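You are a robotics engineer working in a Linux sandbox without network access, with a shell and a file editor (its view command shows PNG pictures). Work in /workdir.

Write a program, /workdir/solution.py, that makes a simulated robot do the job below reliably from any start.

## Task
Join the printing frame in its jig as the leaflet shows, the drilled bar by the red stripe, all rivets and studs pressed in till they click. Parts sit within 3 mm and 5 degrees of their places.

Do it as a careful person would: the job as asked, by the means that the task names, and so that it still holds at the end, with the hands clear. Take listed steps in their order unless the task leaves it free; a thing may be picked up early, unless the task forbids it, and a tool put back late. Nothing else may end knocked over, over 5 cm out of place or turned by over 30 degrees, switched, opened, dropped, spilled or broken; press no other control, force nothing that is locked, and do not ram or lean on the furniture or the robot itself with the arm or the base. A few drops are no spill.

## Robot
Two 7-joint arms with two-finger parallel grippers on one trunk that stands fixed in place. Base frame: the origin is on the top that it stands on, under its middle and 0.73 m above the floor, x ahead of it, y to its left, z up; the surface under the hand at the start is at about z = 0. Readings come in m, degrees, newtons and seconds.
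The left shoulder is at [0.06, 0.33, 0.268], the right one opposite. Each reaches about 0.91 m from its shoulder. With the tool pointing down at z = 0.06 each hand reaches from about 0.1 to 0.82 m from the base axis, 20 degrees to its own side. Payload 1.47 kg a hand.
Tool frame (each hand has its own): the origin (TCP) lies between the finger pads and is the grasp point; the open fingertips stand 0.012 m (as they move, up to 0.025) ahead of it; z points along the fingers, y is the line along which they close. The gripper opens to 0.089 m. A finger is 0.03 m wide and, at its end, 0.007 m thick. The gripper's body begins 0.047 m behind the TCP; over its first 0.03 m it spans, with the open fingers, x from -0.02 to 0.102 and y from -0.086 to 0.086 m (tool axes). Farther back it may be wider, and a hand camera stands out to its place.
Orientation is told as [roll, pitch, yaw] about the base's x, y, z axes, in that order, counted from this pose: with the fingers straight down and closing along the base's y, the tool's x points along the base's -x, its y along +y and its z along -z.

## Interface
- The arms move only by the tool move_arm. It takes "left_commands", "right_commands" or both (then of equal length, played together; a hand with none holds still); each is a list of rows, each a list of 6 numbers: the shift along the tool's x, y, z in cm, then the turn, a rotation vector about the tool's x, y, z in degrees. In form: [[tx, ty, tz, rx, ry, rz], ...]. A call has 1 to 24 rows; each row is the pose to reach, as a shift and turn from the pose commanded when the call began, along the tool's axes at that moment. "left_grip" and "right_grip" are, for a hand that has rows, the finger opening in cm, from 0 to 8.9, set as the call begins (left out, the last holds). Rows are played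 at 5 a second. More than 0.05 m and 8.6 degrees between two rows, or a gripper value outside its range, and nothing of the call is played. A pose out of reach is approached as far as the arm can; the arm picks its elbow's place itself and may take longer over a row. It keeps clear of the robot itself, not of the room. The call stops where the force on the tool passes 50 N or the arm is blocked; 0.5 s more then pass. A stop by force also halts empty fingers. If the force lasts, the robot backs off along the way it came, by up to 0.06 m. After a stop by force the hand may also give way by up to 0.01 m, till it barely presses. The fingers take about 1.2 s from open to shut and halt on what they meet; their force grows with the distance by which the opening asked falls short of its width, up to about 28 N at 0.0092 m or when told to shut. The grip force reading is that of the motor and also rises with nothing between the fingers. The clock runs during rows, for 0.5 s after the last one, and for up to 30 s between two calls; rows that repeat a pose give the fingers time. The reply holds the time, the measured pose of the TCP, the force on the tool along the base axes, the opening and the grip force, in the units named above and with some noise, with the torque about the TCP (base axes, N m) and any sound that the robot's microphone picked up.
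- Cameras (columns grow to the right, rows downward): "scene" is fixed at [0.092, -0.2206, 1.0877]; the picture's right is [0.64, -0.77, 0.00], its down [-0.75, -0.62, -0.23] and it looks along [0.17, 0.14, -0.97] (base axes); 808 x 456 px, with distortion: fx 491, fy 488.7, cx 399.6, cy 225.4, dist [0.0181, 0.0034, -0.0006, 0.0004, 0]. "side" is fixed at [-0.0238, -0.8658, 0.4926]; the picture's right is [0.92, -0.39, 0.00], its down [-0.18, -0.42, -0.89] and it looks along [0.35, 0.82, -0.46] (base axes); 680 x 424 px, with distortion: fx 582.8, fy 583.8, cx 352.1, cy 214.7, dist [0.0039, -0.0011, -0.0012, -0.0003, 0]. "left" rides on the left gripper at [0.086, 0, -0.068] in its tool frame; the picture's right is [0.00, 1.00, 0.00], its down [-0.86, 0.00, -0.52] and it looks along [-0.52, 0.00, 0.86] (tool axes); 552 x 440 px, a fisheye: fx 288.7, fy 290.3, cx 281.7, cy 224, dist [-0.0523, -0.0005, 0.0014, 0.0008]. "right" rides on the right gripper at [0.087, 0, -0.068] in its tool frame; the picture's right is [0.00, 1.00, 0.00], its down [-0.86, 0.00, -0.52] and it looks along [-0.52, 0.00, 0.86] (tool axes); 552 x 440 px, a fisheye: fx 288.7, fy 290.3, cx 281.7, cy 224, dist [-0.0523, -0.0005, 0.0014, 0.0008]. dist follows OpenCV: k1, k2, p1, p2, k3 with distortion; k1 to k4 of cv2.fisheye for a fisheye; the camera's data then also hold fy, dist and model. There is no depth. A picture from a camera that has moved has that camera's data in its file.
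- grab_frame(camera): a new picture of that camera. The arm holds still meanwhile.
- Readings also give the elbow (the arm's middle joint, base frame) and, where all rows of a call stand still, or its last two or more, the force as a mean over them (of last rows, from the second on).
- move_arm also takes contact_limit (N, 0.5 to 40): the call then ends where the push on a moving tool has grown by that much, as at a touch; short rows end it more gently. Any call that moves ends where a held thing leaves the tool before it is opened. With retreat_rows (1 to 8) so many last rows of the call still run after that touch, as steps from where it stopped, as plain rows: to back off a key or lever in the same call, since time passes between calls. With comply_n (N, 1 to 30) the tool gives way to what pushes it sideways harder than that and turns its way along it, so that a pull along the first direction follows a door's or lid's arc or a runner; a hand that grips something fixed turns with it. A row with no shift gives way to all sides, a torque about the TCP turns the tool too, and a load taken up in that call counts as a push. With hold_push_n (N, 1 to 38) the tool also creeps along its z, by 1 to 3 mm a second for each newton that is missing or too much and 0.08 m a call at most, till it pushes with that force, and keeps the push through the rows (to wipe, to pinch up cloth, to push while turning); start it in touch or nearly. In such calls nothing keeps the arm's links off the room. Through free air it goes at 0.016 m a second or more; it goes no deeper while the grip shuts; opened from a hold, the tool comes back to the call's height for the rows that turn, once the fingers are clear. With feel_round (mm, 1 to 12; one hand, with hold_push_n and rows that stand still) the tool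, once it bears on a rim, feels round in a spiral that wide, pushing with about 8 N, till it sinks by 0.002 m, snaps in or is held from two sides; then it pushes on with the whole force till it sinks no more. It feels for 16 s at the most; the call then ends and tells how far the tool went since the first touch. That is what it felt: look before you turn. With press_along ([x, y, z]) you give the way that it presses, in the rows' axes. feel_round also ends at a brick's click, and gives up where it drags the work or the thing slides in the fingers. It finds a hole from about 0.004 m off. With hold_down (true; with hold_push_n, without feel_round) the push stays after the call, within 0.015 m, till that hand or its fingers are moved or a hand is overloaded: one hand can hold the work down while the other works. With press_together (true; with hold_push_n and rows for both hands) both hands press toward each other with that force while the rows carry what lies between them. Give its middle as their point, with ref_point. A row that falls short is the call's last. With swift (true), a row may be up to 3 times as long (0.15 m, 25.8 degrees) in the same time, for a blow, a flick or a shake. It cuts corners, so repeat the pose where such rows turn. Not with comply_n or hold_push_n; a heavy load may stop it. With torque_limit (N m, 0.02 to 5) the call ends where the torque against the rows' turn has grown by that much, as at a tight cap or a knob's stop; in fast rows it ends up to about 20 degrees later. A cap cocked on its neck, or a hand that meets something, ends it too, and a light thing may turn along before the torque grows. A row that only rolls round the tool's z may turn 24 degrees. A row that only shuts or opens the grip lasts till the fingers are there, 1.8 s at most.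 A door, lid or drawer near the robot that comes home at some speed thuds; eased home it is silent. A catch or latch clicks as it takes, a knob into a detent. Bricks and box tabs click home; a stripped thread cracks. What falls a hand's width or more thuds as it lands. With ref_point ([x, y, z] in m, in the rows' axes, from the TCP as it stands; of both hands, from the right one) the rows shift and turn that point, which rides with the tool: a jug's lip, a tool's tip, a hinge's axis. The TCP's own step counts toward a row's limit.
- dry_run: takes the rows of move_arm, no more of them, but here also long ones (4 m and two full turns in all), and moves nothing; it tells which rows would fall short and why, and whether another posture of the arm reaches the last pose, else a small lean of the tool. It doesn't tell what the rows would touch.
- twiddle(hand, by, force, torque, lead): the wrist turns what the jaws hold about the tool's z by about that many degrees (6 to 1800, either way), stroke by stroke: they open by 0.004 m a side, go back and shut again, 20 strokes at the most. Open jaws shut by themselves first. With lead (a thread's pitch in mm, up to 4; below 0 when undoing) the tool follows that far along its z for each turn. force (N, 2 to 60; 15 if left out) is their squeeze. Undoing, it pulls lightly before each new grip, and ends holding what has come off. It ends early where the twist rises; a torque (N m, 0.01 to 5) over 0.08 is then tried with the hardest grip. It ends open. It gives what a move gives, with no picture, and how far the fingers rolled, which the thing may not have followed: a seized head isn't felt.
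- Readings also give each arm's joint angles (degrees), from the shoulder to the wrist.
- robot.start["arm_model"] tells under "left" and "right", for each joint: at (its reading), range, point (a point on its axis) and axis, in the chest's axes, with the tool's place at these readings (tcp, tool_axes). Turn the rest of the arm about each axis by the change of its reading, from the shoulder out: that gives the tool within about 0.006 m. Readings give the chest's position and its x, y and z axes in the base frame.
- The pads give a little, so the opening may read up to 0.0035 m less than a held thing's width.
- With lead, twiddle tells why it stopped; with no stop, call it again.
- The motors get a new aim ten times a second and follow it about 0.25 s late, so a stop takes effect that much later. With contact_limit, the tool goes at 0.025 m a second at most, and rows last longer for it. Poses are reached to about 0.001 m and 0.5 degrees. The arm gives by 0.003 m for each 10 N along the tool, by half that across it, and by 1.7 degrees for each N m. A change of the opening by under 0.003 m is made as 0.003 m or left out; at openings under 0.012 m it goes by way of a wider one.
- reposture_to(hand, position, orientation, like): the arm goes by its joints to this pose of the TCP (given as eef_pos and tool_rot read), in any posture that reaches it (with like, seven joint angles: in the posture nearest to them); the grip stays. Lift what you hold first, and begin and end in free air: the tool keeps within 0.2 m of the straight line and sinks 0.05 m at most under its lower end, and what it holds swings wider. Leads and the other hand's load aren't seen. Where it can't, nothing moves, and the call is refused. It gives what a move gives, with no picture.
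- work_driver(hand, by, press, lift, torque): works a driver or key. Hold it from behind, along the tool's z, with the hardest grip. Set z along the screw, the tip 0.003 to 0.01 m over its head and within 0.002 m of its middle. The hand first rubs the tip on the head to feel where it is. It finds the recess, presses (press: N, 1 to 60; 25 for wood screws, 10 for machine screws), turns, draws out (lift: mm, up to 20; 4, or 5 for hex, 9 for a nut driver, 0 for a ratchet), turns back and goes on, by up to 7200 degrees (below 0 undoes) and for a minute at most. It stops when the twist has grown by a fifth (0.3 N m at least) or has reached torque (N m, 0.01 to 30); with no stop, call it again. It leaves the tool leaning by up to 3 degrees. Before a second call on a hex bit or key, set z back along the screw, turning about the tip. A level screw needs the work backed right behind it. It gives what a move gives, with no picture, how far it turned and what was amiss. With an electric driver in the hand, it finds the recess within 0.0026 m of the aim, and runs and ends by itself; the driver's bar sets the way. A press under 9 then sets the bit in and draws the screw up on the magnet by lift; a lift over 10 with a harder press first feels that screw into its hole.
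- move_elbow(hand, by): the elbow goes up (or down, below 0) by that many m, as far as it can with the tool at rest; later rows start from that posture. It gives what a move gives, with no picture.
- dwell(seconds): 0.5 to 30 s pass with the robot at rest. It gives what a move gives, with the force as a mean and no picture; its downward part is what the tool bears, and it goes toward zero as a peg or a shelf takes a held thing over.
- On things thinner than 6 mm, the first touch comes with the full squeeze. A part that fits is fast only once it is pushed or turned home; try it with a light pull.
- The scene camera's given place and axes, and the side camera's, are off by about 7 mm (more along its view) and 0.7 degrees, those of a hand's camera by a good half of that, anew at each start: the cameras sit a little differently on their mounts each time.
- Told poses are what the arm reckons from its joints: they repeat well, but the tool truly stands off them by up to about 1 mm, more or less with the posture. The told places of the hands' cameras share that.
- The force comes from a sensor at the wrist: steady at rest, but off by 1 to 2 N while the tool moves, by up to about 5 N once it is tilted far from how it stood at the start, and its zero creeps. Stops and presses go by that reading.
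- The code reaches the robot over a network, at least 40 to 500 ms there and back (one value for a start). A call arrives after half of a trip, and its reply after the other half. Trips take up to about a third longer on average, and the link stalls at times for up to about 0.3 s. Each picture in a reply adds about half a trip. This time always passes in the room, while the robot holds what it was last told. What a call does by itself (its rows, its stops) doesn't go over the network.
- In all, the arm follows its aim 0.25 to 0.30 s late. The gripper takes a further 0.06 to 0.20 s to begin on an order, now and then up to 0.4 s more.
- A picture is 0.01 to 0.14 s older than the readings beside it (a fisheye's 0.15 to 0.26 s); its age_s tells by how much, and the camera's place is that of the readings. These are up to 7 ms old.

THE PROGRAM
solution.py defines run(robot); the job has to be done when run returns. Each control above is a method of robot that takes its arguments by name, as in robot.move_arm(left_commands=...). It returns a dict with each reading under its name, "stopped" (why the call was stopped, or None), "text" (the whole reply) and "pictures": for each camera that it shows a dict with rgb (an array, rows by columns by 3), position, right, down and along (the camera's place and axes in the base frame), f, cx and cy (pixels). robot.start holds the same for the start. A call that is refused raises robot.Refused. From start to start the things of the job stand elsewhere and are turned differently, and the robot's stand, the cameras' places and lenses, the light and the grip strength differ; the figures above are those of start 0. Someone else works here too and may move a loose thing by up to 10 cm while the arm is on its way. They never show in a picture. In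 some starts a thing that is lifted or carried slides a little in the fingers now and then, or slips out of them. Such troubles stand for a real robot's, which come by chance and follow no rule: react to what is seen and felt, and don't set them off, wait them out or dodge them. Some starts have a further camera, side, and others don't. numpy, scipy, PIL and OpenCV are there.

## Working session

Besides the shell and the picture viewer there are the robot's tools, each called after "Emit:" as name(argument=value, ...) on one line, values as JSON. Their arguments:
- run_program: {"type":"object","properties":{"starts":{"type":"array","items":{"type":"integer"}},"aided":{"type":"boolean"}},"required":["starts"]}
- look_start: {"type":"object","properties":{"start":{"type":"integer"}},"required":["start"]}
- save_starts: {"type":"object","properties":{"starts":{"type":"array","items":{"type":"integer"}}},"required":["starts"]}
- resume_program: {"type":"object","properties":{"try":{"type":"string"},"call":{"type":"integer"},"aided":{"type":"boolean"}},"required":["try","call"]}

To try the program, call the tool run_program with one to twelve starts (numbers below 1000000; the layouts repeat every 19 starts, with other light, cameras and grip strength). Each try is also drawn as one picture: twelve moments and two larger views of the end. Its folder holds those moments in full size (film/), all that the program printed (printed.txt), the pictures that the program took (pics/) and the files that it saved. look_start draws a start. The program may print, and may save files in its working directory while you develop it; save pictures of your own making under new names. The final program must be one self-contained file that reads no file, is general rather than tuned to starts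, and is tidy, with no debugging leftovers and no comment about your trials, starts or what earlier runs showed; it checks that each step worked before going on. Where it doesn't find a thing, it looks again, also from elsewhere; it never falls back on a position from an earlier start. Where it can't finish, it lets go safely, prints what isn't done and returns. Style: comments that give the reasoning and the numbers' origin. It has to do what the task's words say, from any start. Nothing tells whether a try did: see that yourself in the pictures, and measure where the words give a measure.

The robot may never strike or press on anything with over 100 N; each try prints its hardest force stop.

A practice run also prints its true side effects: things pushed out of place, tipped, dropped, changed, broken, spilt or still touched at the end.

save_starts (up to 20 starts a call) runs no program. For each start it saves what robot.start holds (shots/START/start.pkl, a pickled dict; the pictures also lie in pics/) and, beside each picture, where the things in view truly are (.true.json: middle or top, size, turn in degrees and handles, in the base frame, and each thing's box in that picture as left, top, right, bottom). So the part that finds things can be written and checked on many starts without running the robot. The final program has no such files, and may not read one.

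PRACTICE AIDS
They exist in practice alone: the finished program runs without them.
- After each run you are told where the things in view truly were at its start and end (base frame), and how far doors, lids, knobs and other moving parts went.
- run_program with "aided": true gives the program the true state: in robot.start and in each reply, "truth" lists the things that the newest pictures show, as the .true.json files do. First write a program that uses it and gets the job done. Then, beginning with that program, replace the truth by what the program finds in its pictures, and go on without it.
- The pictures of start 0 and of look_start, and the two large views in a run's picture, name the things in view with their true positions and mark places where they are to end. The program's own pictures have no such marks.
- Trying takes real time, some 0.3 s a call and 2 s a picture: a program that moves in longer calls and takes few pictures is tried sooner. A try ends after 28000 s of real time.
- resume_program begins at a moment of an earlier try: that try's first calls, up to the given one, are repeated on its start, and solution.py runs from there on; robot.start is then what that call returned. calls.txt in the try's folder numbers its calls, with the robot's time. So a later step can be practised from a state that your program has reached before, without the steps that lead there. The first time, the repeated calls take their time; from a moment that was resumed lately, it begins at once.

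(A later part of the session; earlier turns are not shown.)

View /workdir/v/l.png

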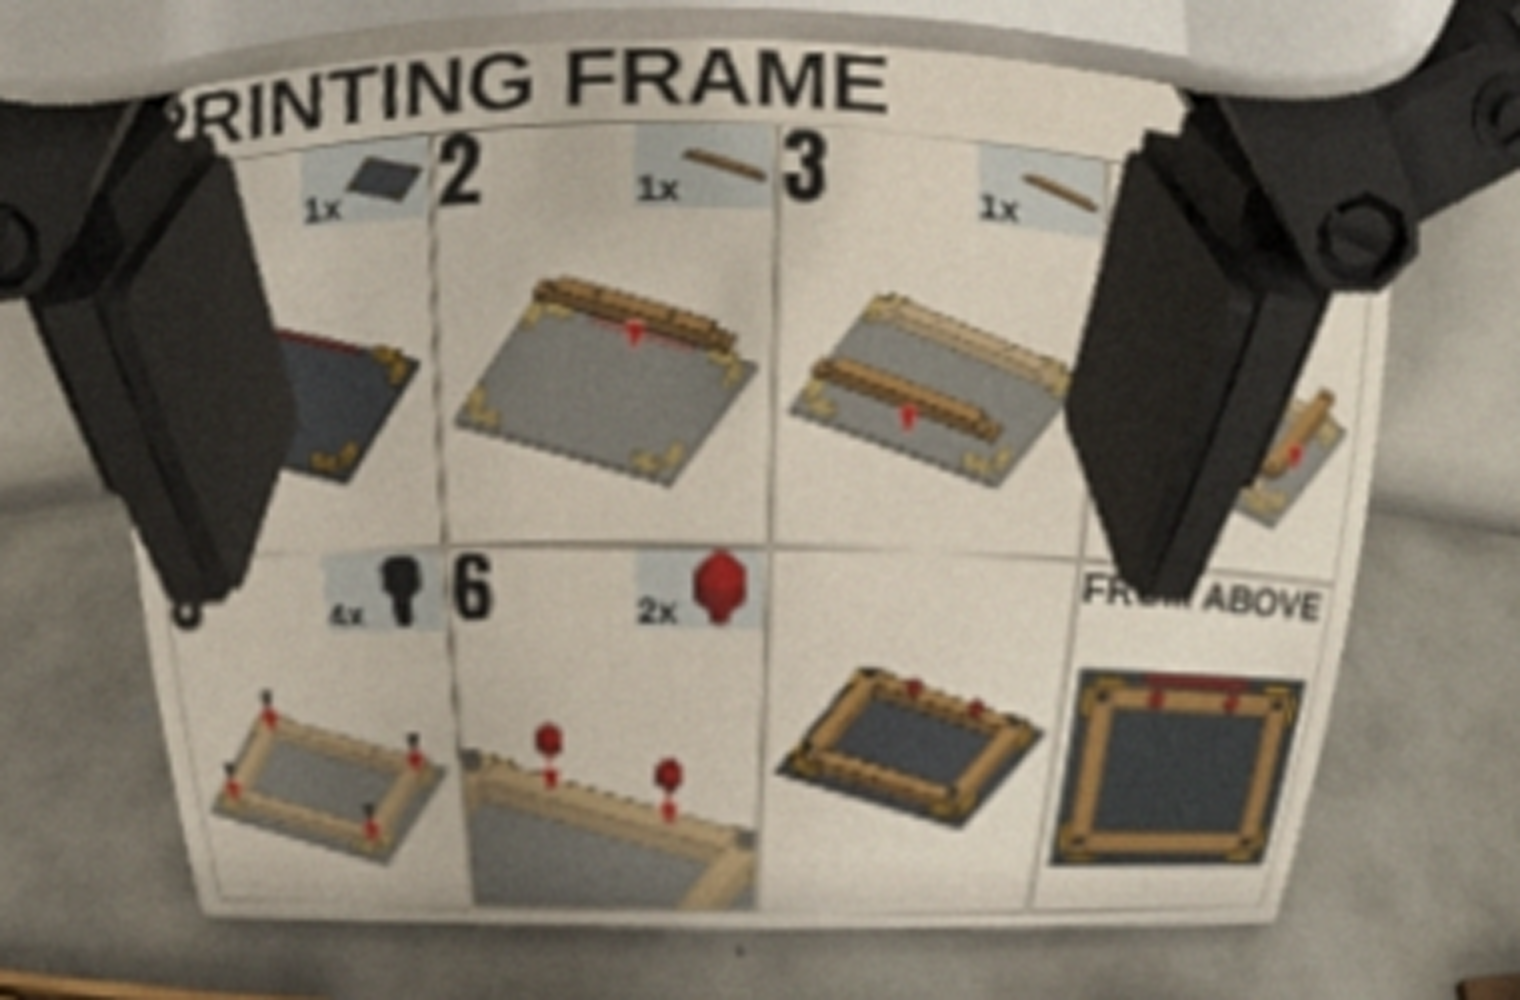

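View /workdir/v/scene0.png

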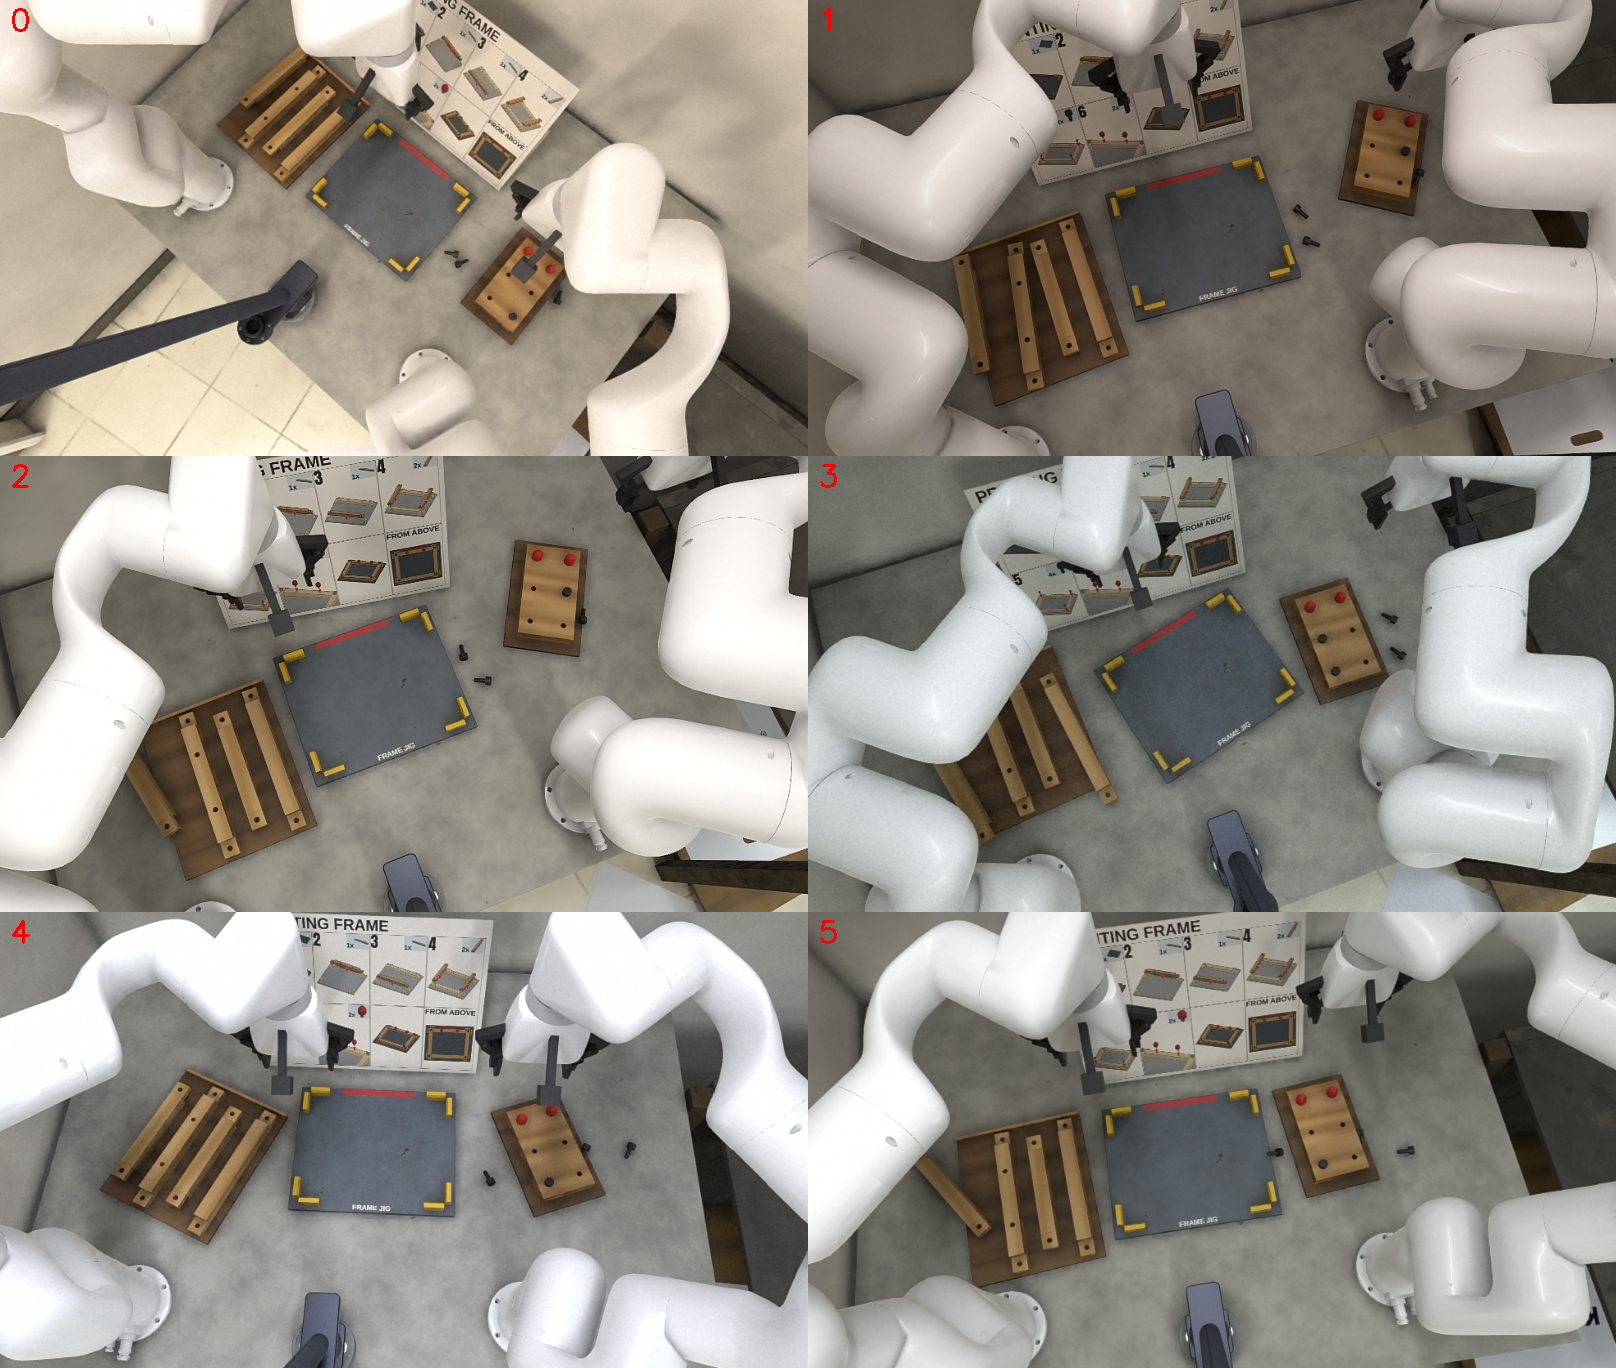

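```bash
cd /workdir; sed -n '121,400p' v/all.txt | sed 's/\[0.016, 0.016, 0.031\]//; s/\[0.02, 0.02, 0.034\]//; s/\[0.2[16], 0.026, 0.024\]//' | cut -c1-80 | grep -v stud
```

```text
== 8 ['scene', 'right', 'left', 'side'] [0.4625, -0.02, 0.3278] [0.0, 0.0, 0.0] 
    black push rivet [0.293, -0.331, 0.028]  -90.0 0
    black push rivet [0.331, -0.454, 0.007]  -101.0 78
    black push rivet [0.349, -0.268, 0.007]  -178.0 78
    black push rivet [0.376, -0.456, 0.016]  -73.0 180
    drilled long bar [0.325, 0.303, 0.021]  -1.0 0
    frame jig [0.358, -0.061, 0.015] [0.3, 0.25, 0.03] -90.0 0
    frame leaflet [0.615, -0.081, 0.133] [0.42, 0.193, 0.265] -96.0 0
    plain long bar [0.324, 0.187, 0.021]  -1.0 0
    rivet board [0.358, -0.361, 0.017] [0.14, 0.22, 0.033] -90.0 0
    short bar [0.325, 0.245, 0.021]  -1.0 0
    short bar [0.326, 0.361, 0.021]  -1.0 0
== 9 ['scene', 'right', 'left', 'side'] [0.382, 0.0898, 0.3454] [0.1, 0.0, 0.1] 
    black push rivet [0.285, -0.167, 0.016]  155.0 180
    black push rivet [0.301, -0.33, 0.012]  -105.0 110
    black push rivet [0.345, -0.227, 0.028]  -89.0 0
    black push rivet [0.397, -0.364, 0.007]  134.0 78
    drilled long bar [0.299, 0.342, 0.021]  10.0 0
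    frame jig [0.338, -0.009, 0.015] [0.3, 0.25, 0.03] -173.0 0
    frame leaflet [0.637, 0.031, 0.133] [0.42, 0.193, 0.265] -96.0 0
    plain long bar [0.32, 0.228, 0.021]  10.0 0
    rivet board [0.346, -0.257, 0.017] [0.14, 0.22, 0.033] -89.0 0
    short bar [0.289, 0.399, 0.021]  10.0 0
    short bar [0.309, 0.285, 0.021]  10.0 0
    timber board [0.307, 0.314, 0.009] [0.23, 0.28, 0.017] -80.0 0
== 10 ['scene', 'right', 'left', 'side'] [0.462, 0.0222, 0.2912] [0.0, 0.2, 0.1]
    black push rivet [0.322, -0.237, 0.007]  103.0 78
    black push rivet [0.364, -0.411, 0.028]  -105.0 0
    black push rivet [0.394, -0.271, 0.007]  -24.0 78
    black push rivet [0.427, -0.428, 0.028]  -105.0 0
    drilled long bar [0.372, 0.271, 0.021]  -2.0 0
    frame jig [0.358, -0.061, 0.015] [0.3, 0.25, 0.03] -90.0 0
    frame leaflet [0.64, -0.051, 0.133] [0.42, 0.193, 0.265] -90.0 0
    plain long bar [0.348, 0.15, 0.021]  173.0 0
    rivet board [0.435, -0.399, 0.017] [0.14, 0.22, 0.033] -105.0 0
    short bar [0.314, 0.367, 0.019]  -172.0 17
    short bar [0.369, 0.213, 0.021]  -2.0 0
    timber board [0.373, 0.242, 0.009] [0.23, 0.28, 0.017] -92.0 0
== 11 ['scene', 'right', 'left', 'side'] [0.4904, -0.0134, 0.2878] [0.0, -0.1, 0
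    black push rivet [0.292, -0.304, 0.028]  -104.0 0
    black push rivet [0.298, -0.402, 0.016]  143.0 78
    black push rivet [0.328, -0.442, 0.007]  35.0 78
    black push rivet [0.365, -0.228, 0.007]  132.0 78
    drilled long bar [0.34, 0.259, 0.021]  5.0 0
    frame jig [0.358, -0.061, 0.015] [0.3, 0.25, 0.03] -90.0 0
    frame leaflet [0.629, -0.118, 0.133] [0.42, 0.193, 0.265] -95.0 0
    plain long bar [0.35, 0.144, 0.021]  5.0 0
    rivet board [0.348, -0.348, 0.017] [0.14, 0.22, 0.033] -104.0 0
    short bar [0.301, 0.333, 0.021]  2.0 0
    short bar [0.345, 0.201, 0.021]  5.0 0
    timber board [0.346, 0.231, 0.009] [0.23, 0.28, 0.017] -85.0 0
== 12 ['scene', 'right', 'left', 'side'] [0.4623, 0.0161, 0.3401] [0.0, 0.0, -0.
    black push rivet [0.257, -0.406, 0.007]  -115.0 78
    black push rivet [0.259, -0.222, 0.007]  -166.0 78
    black push rivet [0.351, -0.383, 0.016]  179.0 78
    black push rivet [0.361, -0.225, 0.007]  43.0 78
    drilled long bar [0.289, 0.311, 0.021]  -2.0 0
    frame jig [0.308, -0.011, 0.015] [0.3, 0.25, 0.03] -90.0 0
    frame leaflet [0.594, -0.005, 0.133] [0.42, 0.193, 0.265] -96.0 0
    plain long bar [0.285, 0.195, 0.021]  -2.0 0
    rivet board [0.331, -0.32, 0.017] [0.14, 0.22, 0.033] -94.0 0
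    short bar [0.257, 0.434, 0.013]  180.0 90
    short bar [0.287, 0.253, 0.021]  -2.0 0
== 13 ['scene', 'right', 'left', 'side'] [0.4518, 0.1003, 0.2799] [0.0, 0.0, 0.0
    black push rivet [0.255, -0.197, 0.007]  -94.0 78
    black push rivet [0.272, -0.342, 0.028]  -119.0 0
    black push rivet [0.298, -0.191, 0.007]  80.0 78
    black push rivet [0.329, -0.374, 0.028]  -119.0 0
    drilled long bar [0.292, 0.341, 0.021]  9.0 0
    frame jig [0.308, -0.011, 0.015] [0.3, 0.25, 0.03] -90.0 0
    frame leaflet [0.591, 0.03, 0.133] [0.42, 0.193, 0.265] -84.0 0
    plain long bar [0.31, 0.226, 0.021]  9.0 0
    rivet board [0.343, -0.348, 0.017] [0.14, 0.22, 0.033] -119.0 0
    short bar [0.283, 0.398, 0.021]  9.0 0
    short bar [0.301, 0.284, 0.021]  9.0 0
    timber board [0.299, 0.313, 0.009] [0.23, 0.28, 0.017] -81.0 0
== 14 ['scene', 'right', 'left', 'side'] [0.5187, 0.0072, 0.2654] [0.0, 0.1, 0.1
    black push rivet [0.324, -0.414, 0.011]  -87.0 105
    black push rivet [0.333, -0.309, 0.028]  -89.0 0
    black push rivet [0.343, -0.478, 0.007]  -92.0 78
    black push rivet [0.378, -0.245, 0.007]  -135.0 78
    drilled long bar [0.348, 0.245, 0.021]  -4.0 0
    frame jig [0.318, -0.082, 0.015] [0.3, 0.25, 0.03] 92.0 0
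    frame leaflet [0.646, -0.033, 0.133] [0.42, 0.193, 0.265] -96.0 0
    plain long bar [0.341, 0.13, 0.021]  -4.0 0
    rivet board [0.399, -0.338, 0.017] [0.14, 0.22, 0.033] -89.0 0
    short bar [0.345, 0.187, 0.021]  -4.0 0
    short bar [0.352, 0.303, 0.021]  -4.0 0
    timber board [0.349, 0.216, 0.009] [0.23, 0.28, 0.017] -94.0 0
== 15 ['scene', 'right', 'left', 'side'] [0.5194, -0.0008, 0.2602] [0.0, 0.0, 0.
    black push rivet [0.305, -0.297, 0.012]  84.0 51
    black push rivet [0.316, -0.402, 0.028]  -81.0 0
    black push rivet [0.358, -0.434, 0.015]  -51.0 71
    black push rivet [0.389, -0.294, 0.016]  -17.0 78
    drilled long bar [0.305, 0.322, 0.021]  -1.0 0
    frame jig [0.281, -0.032, 0.015] [0.3, 0.25, 0.03] -108.0 0
    frame leaflet [0.579, 0.023, 0.133] [0.42, 0.193, 0.265] -92.0 0
    plain long bar [0.302, 0.206, 0.021]  -1.0 0
    rivet board [0.375, -0.362, 0.017] [0.14, 0.22, 0.033] -81.0 0
    short bar [0.241, 0.417, 0.02]  161.0 13
    short bar [0.338, 0.263, 0.021]  -2.0 0
    timber board [0.307, 0.293, 0.009] [0.23, 0.28, 0.017] -91.0 0
== 16 ['scene', 'right', 'left', 'side'] [0.3896, 0.0339, 0.3184] [0.0, 0.1, 0.0
    black push rivet [0.285, -0.43, 0.007]  22.0 78
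    black push rivet [0.322, -0.284, 0.016]  1.0 78
    black push rivet [0.339, -0.207, 0.007]  -89.0 78
    black push rivet [0.354, -0.386, 0.028]  -104.0 0
    drilled long bar [0.294, 0.341, 0.021]  -11.0 0
    frame jig [0.308, -0.011, 0.015] [0.3, 0.25, 0.03] -90.0 0
    frame leaflet [0.583, -0.016, 0.133] [0.42, 0.193, 0.265] -85.0 0
    plain long bar [0.272, 0.227, 0.021]  -11.0 0
    rivet board [0.361, -0.357, 0.017] [0.14, 0.22, 0.033] -104.0 0
    short bar [0.283, 0.284, 0.021]  -11.0 0
    short bar [0.357, 0.412, 0.021]  -32.0 0
    timber board [0.291, 0.312, 0.009] [0.23, 0.28, 0.017] -101.0 0
== 17 ['scene', 'right', 'left', 'side'] [0.5659, 0.0342, 0.2522] [0.0, -0.1, 0.
    black push rivet [0.26, -0.405, 0.011]  -124.0 105
    black push rivet [0.272, -0.208, 0.007]  72.0 78
    black push rivet [0.313, -0.314, 0.028]  -118.0 0
    black push rivet [0.354, -0.436, 0.016]  175.0 78
    drilled long bar [0.288, 0.337, 0.021]  -13.0 0
    frame jig [0.308, -0.011, 0.015] [0.3, 0.25, 0.03] -90.0 0
    frame leaflet [0.59, 0.021, 0.133] [0.42, 0.193, 0.265] -84.0 0
    plain long bar [0.263, 0.224, 0.021]  -13.0 0
    rivet board [0.357, -0.371, 0.017] [0.14, 0.22, 0.033] -118.0 0
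    short bar [0.275, 0.281, 0.021]  -13.0 0
    short bar [0.277, 0.418, 0.021]  -4.0 0
== 18 ['scene', 'right', 'left', 'side'] [0.3853, 0.0688, 0.2844] [0.0, 0.0, -0.
    black push rivet [0.233, -0.381, 0.016]  138.0 78
    black push rivet [0.258, -0.199, 0.007]  -44.0 78
    black push rivet [0.279, -0.386, 0.016]  -39.0 78
    black push rivet [0.286, -0.203, 0.007]  -134.0 78
    drilled long bar [0.291, 0.311, 0.021]  5.0 0
    frame jig [0.308, -0.011, 0.015] [0.3, 0.25, 0.03] -90.0 0
    frame leaflet [0.588, 0.029, 0.133] [0.42, 0.193, 0.265] -82.0 0
    plain long bar [0.302, 0.196, 0.021]  5.0 0
    rivet board [0.288, -0.322, 0.017] [0.14, 0.22, 0.033] -92.0 0
    short bar [0.296, 0.254, 0.021]  5.0 0
    short bar [0.315, 0.413, 0.019]  -150.0 9
    timber board [0.297, 0.283, 0.009] [0.23, 0.28, 0.017] -85.0 0
```

View /workdir/v/scene6.png

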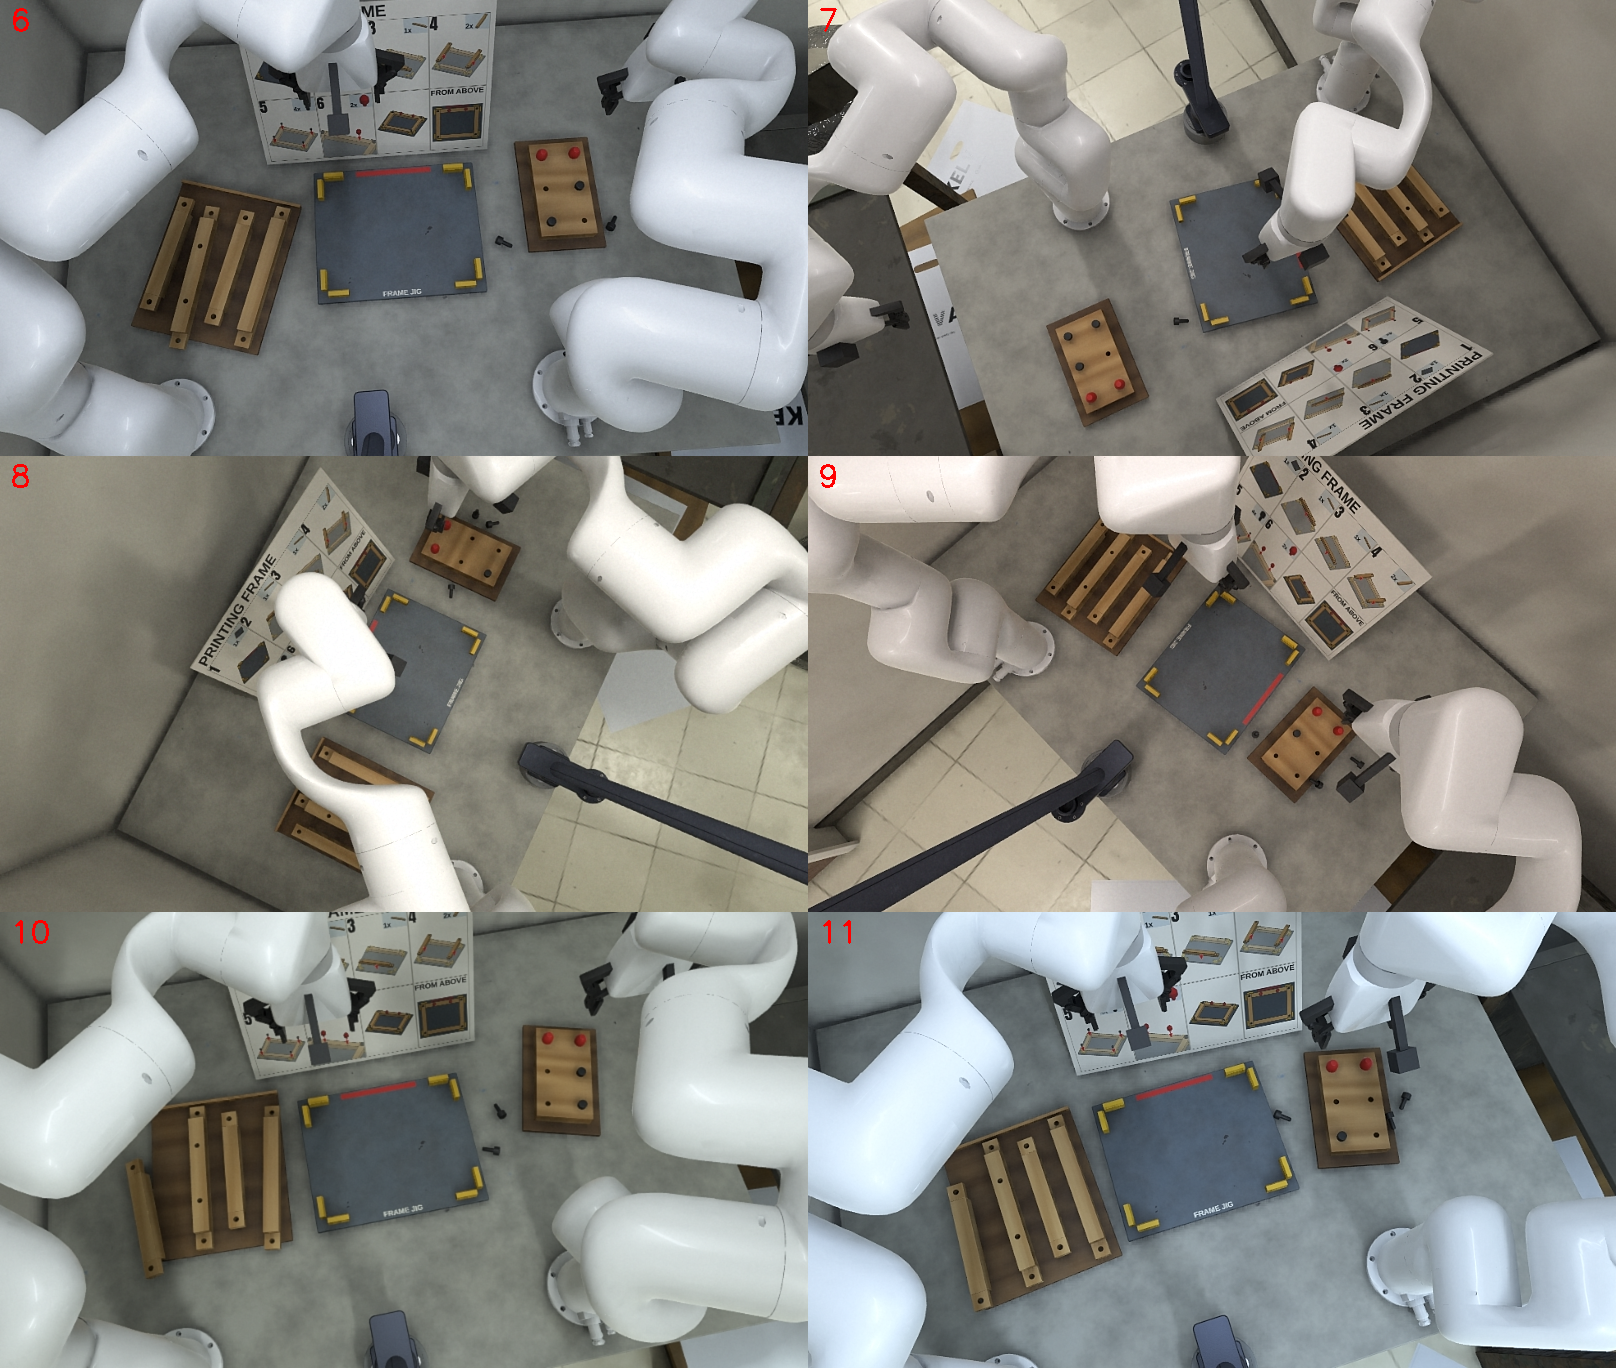

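View /workdir/v/scene12.png

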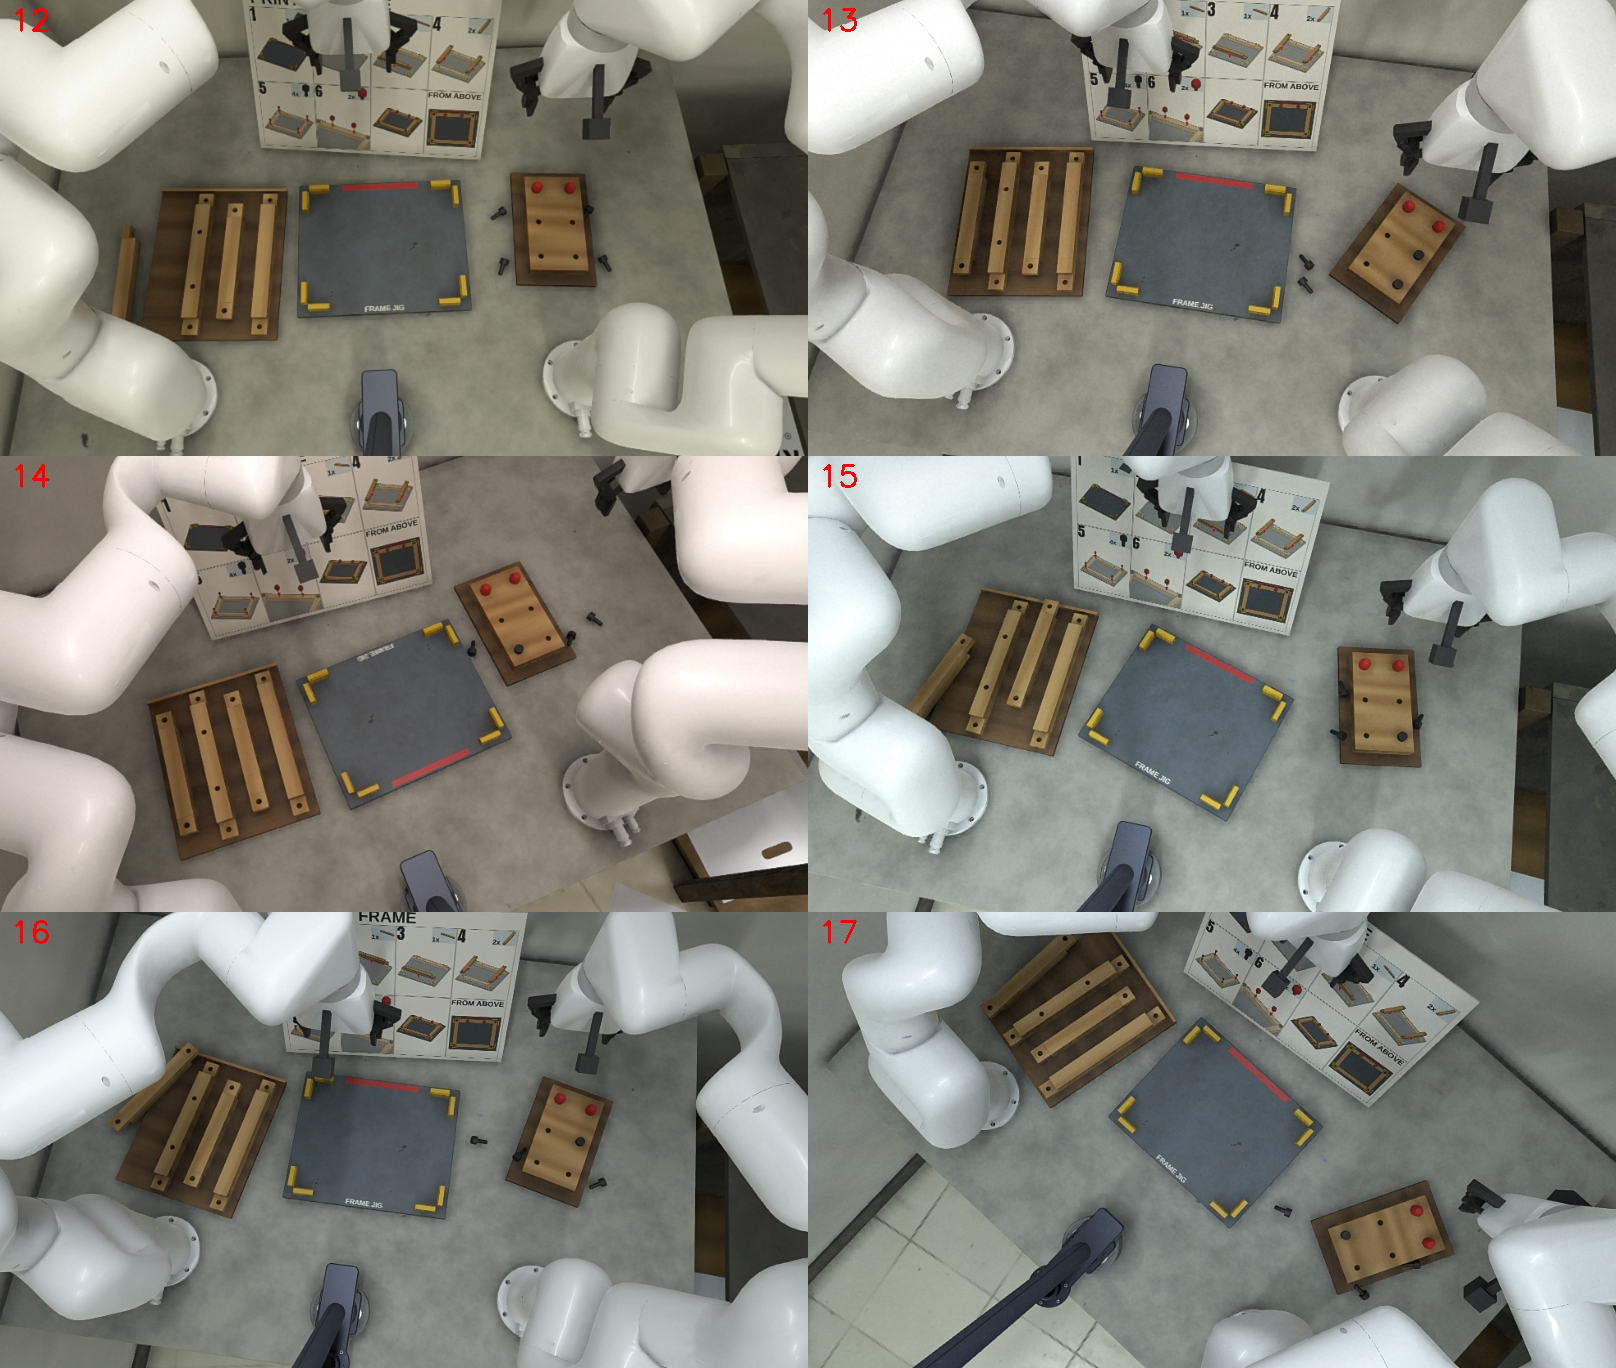

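Emit:
save_starts(starts=[19,20,21,27,31,34,38,57,1000,1001,1002,1003,50000,50001,999998])

```text
shots/19: start.pkl, pics/000_scene.true.json, pics/000_right.true.json, pics/000_left.true.json, pics/000_side.true.json
shots/20: start.pkl, pics/000_scene.true.json, pics/000_right.true.json, pics/000_left.true.json, pics/000_side.true.json
shots/21: start.pkl, pics/000_scene.true.json, pics/000_right.true.json, pics/000_left.true.json, pics/000_side.true.json
shots/27: start.pkl, pics/000_scene.true.json, pics/000_right.true.json, pics/000_left.true.json, pics/000_side.true.json
shots/31: start.pkl, pics/000_scene.true.json, pics/000_right.true.json, pics/000_left.true.json, pics/000_side.true.json
shots/34: start.pkl, pics/000_scene.true.json, pics/000_right.true.json, pics/000_left.true.json, pics/000_side.true.json
shots/38: start.pkl, pics/000_scene.true.json, pics/000_right.true.json, pics/000_left.true.json, pics/000_side.true.json
shots/57: start.pkl, pics/000_scene.true.json, pics/000_right.true.json, pics/000_left.true.json, pics/000_side.true.json
shots/1000: start.pkl, pics/000_scene.true.json, pics/000_right.true.json, pics/000_left.true.json, pics/000_side.true.json
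shots/1001: start.pkl, pics/000_scene.true.json, pics/000_right.true.json, pics/000_left.true.json, pics/000_side.true.json
shots/1002: start.pkl, pics/000_scene.true.json, pics/000_right.true.json, pics/000_left.true.json, pics/000_side.true.json
shots/1003: start.pkl, pics/000_scene.true.json, pics/000_right.true.json, pics/000_left.true.json, pics/000_side.true.json
shots/50000: start.pkl, pics/000_scene.true.json, pics/000_right.true.json, pics/000_left.true.json, pics/000_side.true.json
shots/50001: start.pkl, pics/000_scene.true.json, pics/000_right.true.json, pics/000_left.true.json, pics/000_side.true.json
shots/999998: start.pkl, pics/000_scene.true.json, pics/000_right.true.json, pics/000_left.true.json, pics/000_side.true.json
```

Emit:
look_start(start=15)

```text
t: 0.0
left_eef_pos: [0.5194, -0.0008, 0.2602]
left_tool_rot: [0.0, 0.0, 0.0]
left_ft_force: [0.0, 0.0, 0.0]
left_moment: [0.0, 0.0, 0.0]
left_width: 0.0889
left_finger_force: 0.1
left_joint angles: [17.2, 19.0, 22.4, 88.8, -7.4, 73.6, -139.5]
left_elbow: [0.189, 0.269, 0.529]
right_eef_pos: [0.4338, -0.3619, 0.2477]
right_tool_rot: [-0.2, -0.2, 0.1]
right_ft_force: [0.0, 0.0, 0.0]
right_moment: [0.0, 0.0, 0.0]
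right_width: 0.0889
right_finger_force: 0.0
right_joint angles: [69.4, -44.3, -58.4, 130.4, -37.6, 79.3, -152.0]
right_elbow: [0.037, -0.5189, 0.4969]
chest position: [-0.0001, -0.0, 0.2679]
chest axes: [[1.0, -0.0004, 0.0], [0.0004, 1.0, 0.0], [0.0, 0.0, 1.0]]
pictures: runs/003_start15/pics/000_scene.png, runs/003_start15/pics/000_right.png, runs/003_start15/pics/000_left.png, runs/003_start15/pics/000_side.png
```

```bash
cd /workdir; python3 -c "
import pickle,json,glob,cv2,numpy as np
for s in [0,19,38,57,1,20,12,31,1000,50000]:
    d=pickle.load(open(f'shots/{s}/start.pkl','rb'))
    th={}
    for f in sorted(glob.glob(f'shots/{s}/pics/*.true.json')):
        for t in json.load(open(f))['things']:
            th[(t['name'],tuple(t['centre']))]=t
    p=d['pictures']['left']
    print('==',s,s%19,list(d['pictures']),d['left_eef_pos'],d['pictures']['scene']['position'],p['f'],p['cx'],p['dist'],d['pictures']['scene']['f'], np.round(p['position']-d['left_eef_pos'],4))
    print('   ',[(t['name'][:5],t['centre'],t['yaw'],t['tilt']) for k,t in sorted(th.items()) if t['name'][:5] in ('black','short')])
"
```

```text
== 0 0 ['scene', 'right', 'left', 'side'] [0.3885, 0.0508, 0.306] [ 0.092  -0.2206  1.0877] 288.7 281.7 [-0.0523 -0.0005  0.0014  0.0008] 491.0 [-0.0865  0.0007  0.0671]
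    [('black', [0.271, -0.378, 0.028], -90.0, 0), ('black', [0.296, -0.227, 0.007], 63.0, 78), ('black', [0.297, -0.196, 0.007], 35.0, 78), ('black', [0.373, -0.432, 0.008], -67.0, 92), ('short', [0.307, 0.264, 0.021], -2.0, 0), ('short', [0.356, 0.383, 0.021], 176.0, 0)]
== 19 0 ['scene', 'right', 'left', 'side'] [0.4627, 0.0099, 0.2487] [ 0.0366 -0.1921  1.0822] 288.7 281.7 [-0.0523 -0.0005  0.0014  0.0008] 596.2 [-0.0872 -0.0004  0.0671]
    [('black', [0.271, -0.378, 0.028], -90.0, 0), ('black', [0.296, -0.227, 0.007], 63.0, 78), ('black', [0.297, -0.196, 0.007], 35.0, 78), ('black', [0.373, -0.432, 0.008], -67.0, 92), ('short', [0.307, 0.264, 0.021], -2.0, 0), ('short', [0.356, 0.383, 0.021], 176.0, 0)]
== 38 0 ['scene', 'right', 'left', 'side'] [0.3843, 0.0759, 0.3208] [-0.0668  0.114   1.0572] 288.7 281.7 [-0.0523 -0.0005  0.0014  0.0008] 597.8 [-0.0863 -0.0006  0.0665]
    [('black', [0.271, -0.378, 0.028], -90.0, 0), ('black', [0.296, -0.227, 0.007], 63.0, 78), ('black', [0.297, -0.196, 0.007], 35.0, 78), ('black', [0.373, -0.432, 0.008], -67.0, 92), ('short', [0.307, 0.264, 0.021], -2.0, 0), ('short', [0.356, 0.383, 0.021], 176.0, 0)]
== 57 0 ['scene', 'right', 'left', 'side'] [0.4624, 0.0082, 0.3126] [ 0.1739 -0.0901  1.1172] 288.7 281.7 [-0.0523 -0.0005  0.0014  0.0008] 592.4 [-0.0863 -0.0006  0.0671]
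    [('black', [0.271, -0.378, 0.028], -90.0, 0), ('black', [0.296, -0.227, 0.007], 63.0, 78), ('black', [0.297, -0.196, 0.007], 35.0, 78), ('black', [0.373, -0.432, 0.008], -67.0, 92), ('short', [0.307, 0.264, 0.021], -2.0, 0), ('short', [0.356, 0.383, 0.021], 176.0, 0)]
== 1 1 ['scene', 'right', 'left', 'side'] [0.4617, -0.033, 0.3233] [-0.0246  0.0368  1.0463] 288.7 281.7 [-0.0523 -0.0005  0.0014  0.0008] 614.5 [-0.0875 -0.0002  0.0667]
    [('black', [0.289, -0.249, 0.007], 169.0, 78), ('black', [0.351, -0.25, 0.007], 177.0, 78), ('black', [0.356, -0.479, 0.016], 104.0, 78), ('black', [0.405, -0.467, 0.028], -120.0, 0), ('short', [0.31, 0.211, 0.021], 6.0, 0), ('short', [0.319, 0.35, 0.021], 2.0, 0)]
== 20 1 ['scene', 'right', 'left', 'side'] [0.4621, -0.0256, 0.2932] [-0.034  -0.2422  1.0332] 288.7 281.7 [-0.0523 -0.0005  0.0014  0.0008] 574.9 [-0.0854  0.      0.0667]
    [('black', [0.289, -0.249, 0.007], 169.0, 78), ('black', [0.35, -0.25, 0.007], 177.0, 78), ('black', [0.355, -0.479, 0.016], 104.0, 78), ('black', [0.404, -0.467, 0.028], -120.0, 0), ('short', [0.31, 0.211, 0.021], 6.0, 0), ('short', [0.319, 0.35, 0.021], 2.0, 0)]
== 12 12 ['scene', 'right', 'left', 'side'] [0.4623, 0.0161, 0.3401] [-0.0708 -0.0191  1.0414] 288.7 281.7 [-0.0523 -0.0005  0.0014  0.0008] 614.5 [-0.0864  0.0008  0.067 ]
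    [('black', [0.257, -0.406, 0.007], -115.0, 78), ('black', [0.259, -0.222, 0.007], -166.0, 78), ('black', [0.351, -0.383, 0.016], 179.0, 78), ('black', [0.361, -0.225, 0.007], 43.0, 78), ('short', [0.257, 0.434, 0.013], 180.0, 90), ('short', [0.287, 0.253, 0.021], -2.0, 0)]
== 31 12 ['scene', 'right', 'left', 'side'] [0.4624, 0.0198, 0.2961] [-0.0082  0.0481  1.063 ] 288.7 281.7 [-0.0523 -0.0005  0.0014  0.0008] 614.5 [-0.0875 -0.0001  0.0669]
    [('black', [0.257, -0.406, 0.007], -115.0, 78), ('black', [0.259, -0.222, 0.007], -166.0, 78), ('black', [0.351, -0.383, 0.016], 179.0, 78), ('black', [0.361, -0.225, 0.007], 43.0, 78), ('short', [0.257, 0.435, 0.013], 180.0, 90), ('short', [0.287, 0.253, 0.021], -2.0, 0)]
== 1000 12 ['scene', 'right', 'left', 'side'] [0.4622, 0.0228, 0.3161] [ 0.3428 -0.0203  1.1   ] 288.7 281.7 [-0.0523 -0.0005  0.0014  0.0008] 614.5 [-0.0863 -0.0005  0.0671]
    [('black', [0.257, -0.406, 0.007], -115.0, 78), ('black', [0.259, -0.222, 0.007], -166.0, 78), ('black', [0.351, -0.383, 0.016], 179.0, 78), ('black', [0.361, -0.225, 0.007], 43.0, 78), ('short', [0.257, 0.434, 0.013], 180.0, 90), ('short', [0.287, 0.253, 0.021], -2.0, 0)]
== 50000 11 ['scene', 'right', 'left', 'side'] [0.3903, 0.0316, 0.3232] [0.5455 0.0055 1.0325] 288.7 281.7 [-0.0523 -0.0005  0.0014  0.0008] 568.4 [-0.0863  0.0006  0.0671]
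    [('black', [0.292, -0.303, 0.028], -104.0, 0), ('black', [0.298, -0.402, 0.016], 143.0, 78), ('black', [0.328, -0.442, 0.007], 35.0, 78), ('black', [0.365, -0.228, 0.007], 132.0, 78), ('short', [0.301, 0.333, 0.021], 2.0, 0), ('short', [0.345, 0.202, 0.021], 5.0, 0)]
```

View /workdir/runs/003_start15/pics/000_side.png

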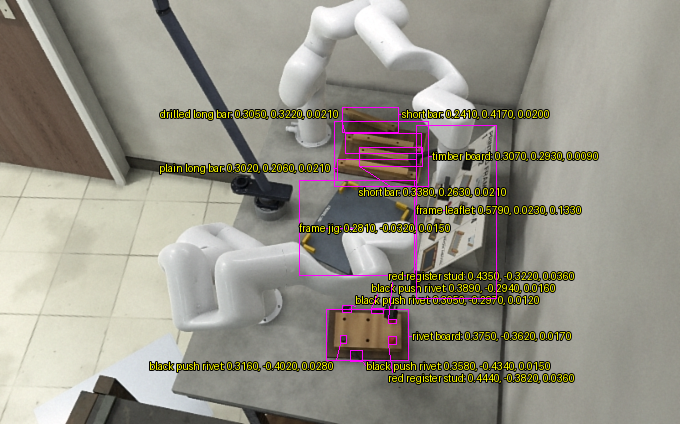

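```bash
mkdir -p /workdir/dev; cd /workdir; cat > dev/xlib.py <<'EOF'
import numpy as np, pickle, time, cv2
from scipy.spatial.transform import Rotation as Rot
R0 = np.diag([-1., 1., -1.])
def rot(axis, deg):
    return Rot.from_rotvec(np.array(axis, float)/np.linalg.norm(axis)*np.radians(deg)).as_matrix()
def down(yaw, pitch=0., roll=0.):
    return rot([0,0,1],yaw) @ rot([0,1,0],pitch) @ rot([1,0,0],roll) @ R0
class X:
    def __init__(s, robot):
        s.robot=robot; s.r=robot.start; s.log=[]; s.cmd={h:s.pose(h) for h in ('left','right')}
    def pose(s,h):
        return np.array(s.r[h+'_eef_pos']), Rot.from_euler('xyz',s.r[h+'_tool_rot'],degrees=True).as_matrix()@R0
    def go(s,h,p,R,grip=None,step=0.04,hold=0,show=False,**kw):
        p=np.array(p,float)
        while True:
            p0,Ra=s.cmd[h]
            d=Ra.T@(p-p0); w=Rot.from_matrix(Ra.T@R).as_rotvec(degrees=True)
            n=max(1,int(np.ceil(max(np.linalg.norm(d)/step,np.linalg.norm(w)/8))))
            m=min(n,24-hold)
            rows=[list(d*100*i/n)+list(w*i/n) for i in range(1,m+1)]
            rows+=[rows[-1]]*hold
            a={h+'_commands':[[float(x) for x in r] for r in rows]}
            if grip is not None: a[h+'_grip']=grip*100
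            t=time.time(); s.r=s.robot.move_arm(**a,**kw); t=time.time()-t
            s.cmd[h]=(p0+(p-p0)*m/n, Ra@Rot.from_rotvec(w*m/n,degrees=True).as_matrix())
            q,Q=s.pose(h)
            print('go',h,np.round(p,4),'t',s.r['t'],'err',np.round((q-s.cmd[h][0])*1000,1),np.round(Rot.from_matrix(Q@s.cmd[h][1].T).as_rotvec(degrees=True),2),'F',s.r[h+'_ft_force'],'w',s.r[h+'_width'],s.r[h+'_finger_force'],s.r['stopped'],list(s.r.get('pictures',{})),'%.1fs'%t, np.round(s.r[h+'_joint angles']))
            if show: print(s.r['text']); print([k for k in s.r])
            if s.r['stopped'] or kw: s.cmd[h]=(q,Q)
            if m==n or s.r['stopped']: return s.r
    def pic(s,c,tag=''):
        t=time.time(); r=s.robot.grab_frame(camera=c); t=time.time()-t
        if not s.log: print(r['text'],[k for k in r],t)
        d=dict(r['pictures'][c]); d['tag']=tag; d['cam']=c; d['truth']=r.get('truth')
        for h in ('left','right'): d[h+'_pose']=s.pose(h); d[h+'_width']=s.r[h+'_width']
        s.log.append(d); return d
    def save(s):
        pickle.dump(s.log,open('log.pkl','wb'))
EOF
cat > dev/e1.py <<'EOF'
def run(robot):
    x=X(robot)
    print(robot.start.get('truth'))
    x.go('right',[0.33,-0.40,0.25],down(0),show=True)
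    x.go('left',[0.33,0.0,0.25],down(0),show=True)
    x.pic('left','jig')
    x.go('left',[0.33,0.0,0.2],down(0,31)); x.pic('left','jig')
    x.go('left',[0.40,0.10,0.07],down(0)); x.pic('left','corner')
    x.go('left',[0.22,0.10,0.07],down(0)); x.pic('left','corner')
    x.go('left',[0.22,0.10,0.07],down(90)); x.pic('left','corner')
    x.go('left',[0.22,0.10,0.07],down(45)); x.pic('left','corner')
    x.go('left',[0.22,0.23,0.08],down(0)); x.pic('left','bars')
    x.go('left',[0.22,0.33,0.08],down(0)); x.pic('left','bars')
    x.go('left',[0.42,0.33,0.08],down(0)); x.pic('left','bars')
    x.go('left',[0.40,0.33,0.08],down(90)); x.pic('left','bars')
    x.go('left',[0.40,0.22,0.08],down(90)); x.pic('left','bars')
    x.go('left',[0.33,0.28,0.2],down(0)); x.pic('left','bars')
    x.go('right',[0.31,-0.21,0.06],down(0)); x.pic('right','riv')
    x.go('right',[0.33,-0.21,0.035],down(0)); x.pic('right','riv')
    x.go('right',[0.33,-0.21,0.08],down(0))
    x.go('right',[0.40,-0.35,0.08],down(0)); x.pic('right','stud')
    x.go('right',[0.29,-0.37,0.07],down(0)); x.pic('right','riv')
    x.go('right',[0.35,-0.35,0.15],down(0)); x.pic('right','board')
    x.go('right',[0.38,-0.37,0.08],down(60,-20)); x.pic('right','board')
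    x.go('right',[0.45,-0.5,0.1],down(0)); x.pic('right','open')
    for g in (0.06,0.04,0.026,0.016,0.0):
        x.go('right',[0.45,-0.5,0.1],down(0),grip=g,hold=3); x.pic('right','g%g'%g)
    x.go('right',[0.45,-0.5,0.04],down(0))
    x.go('right',[0.45,-0.5,0.0],down(0),contact_limit=4,step=0.003,show=True)
    x.pic('side'); 
    x.go('right',[0.45,-0.5,0.1],down(0))
    x.save()
EOF
cat dev/xlib.py dev/e1.py > solution.py
```

```text
(no output)
```

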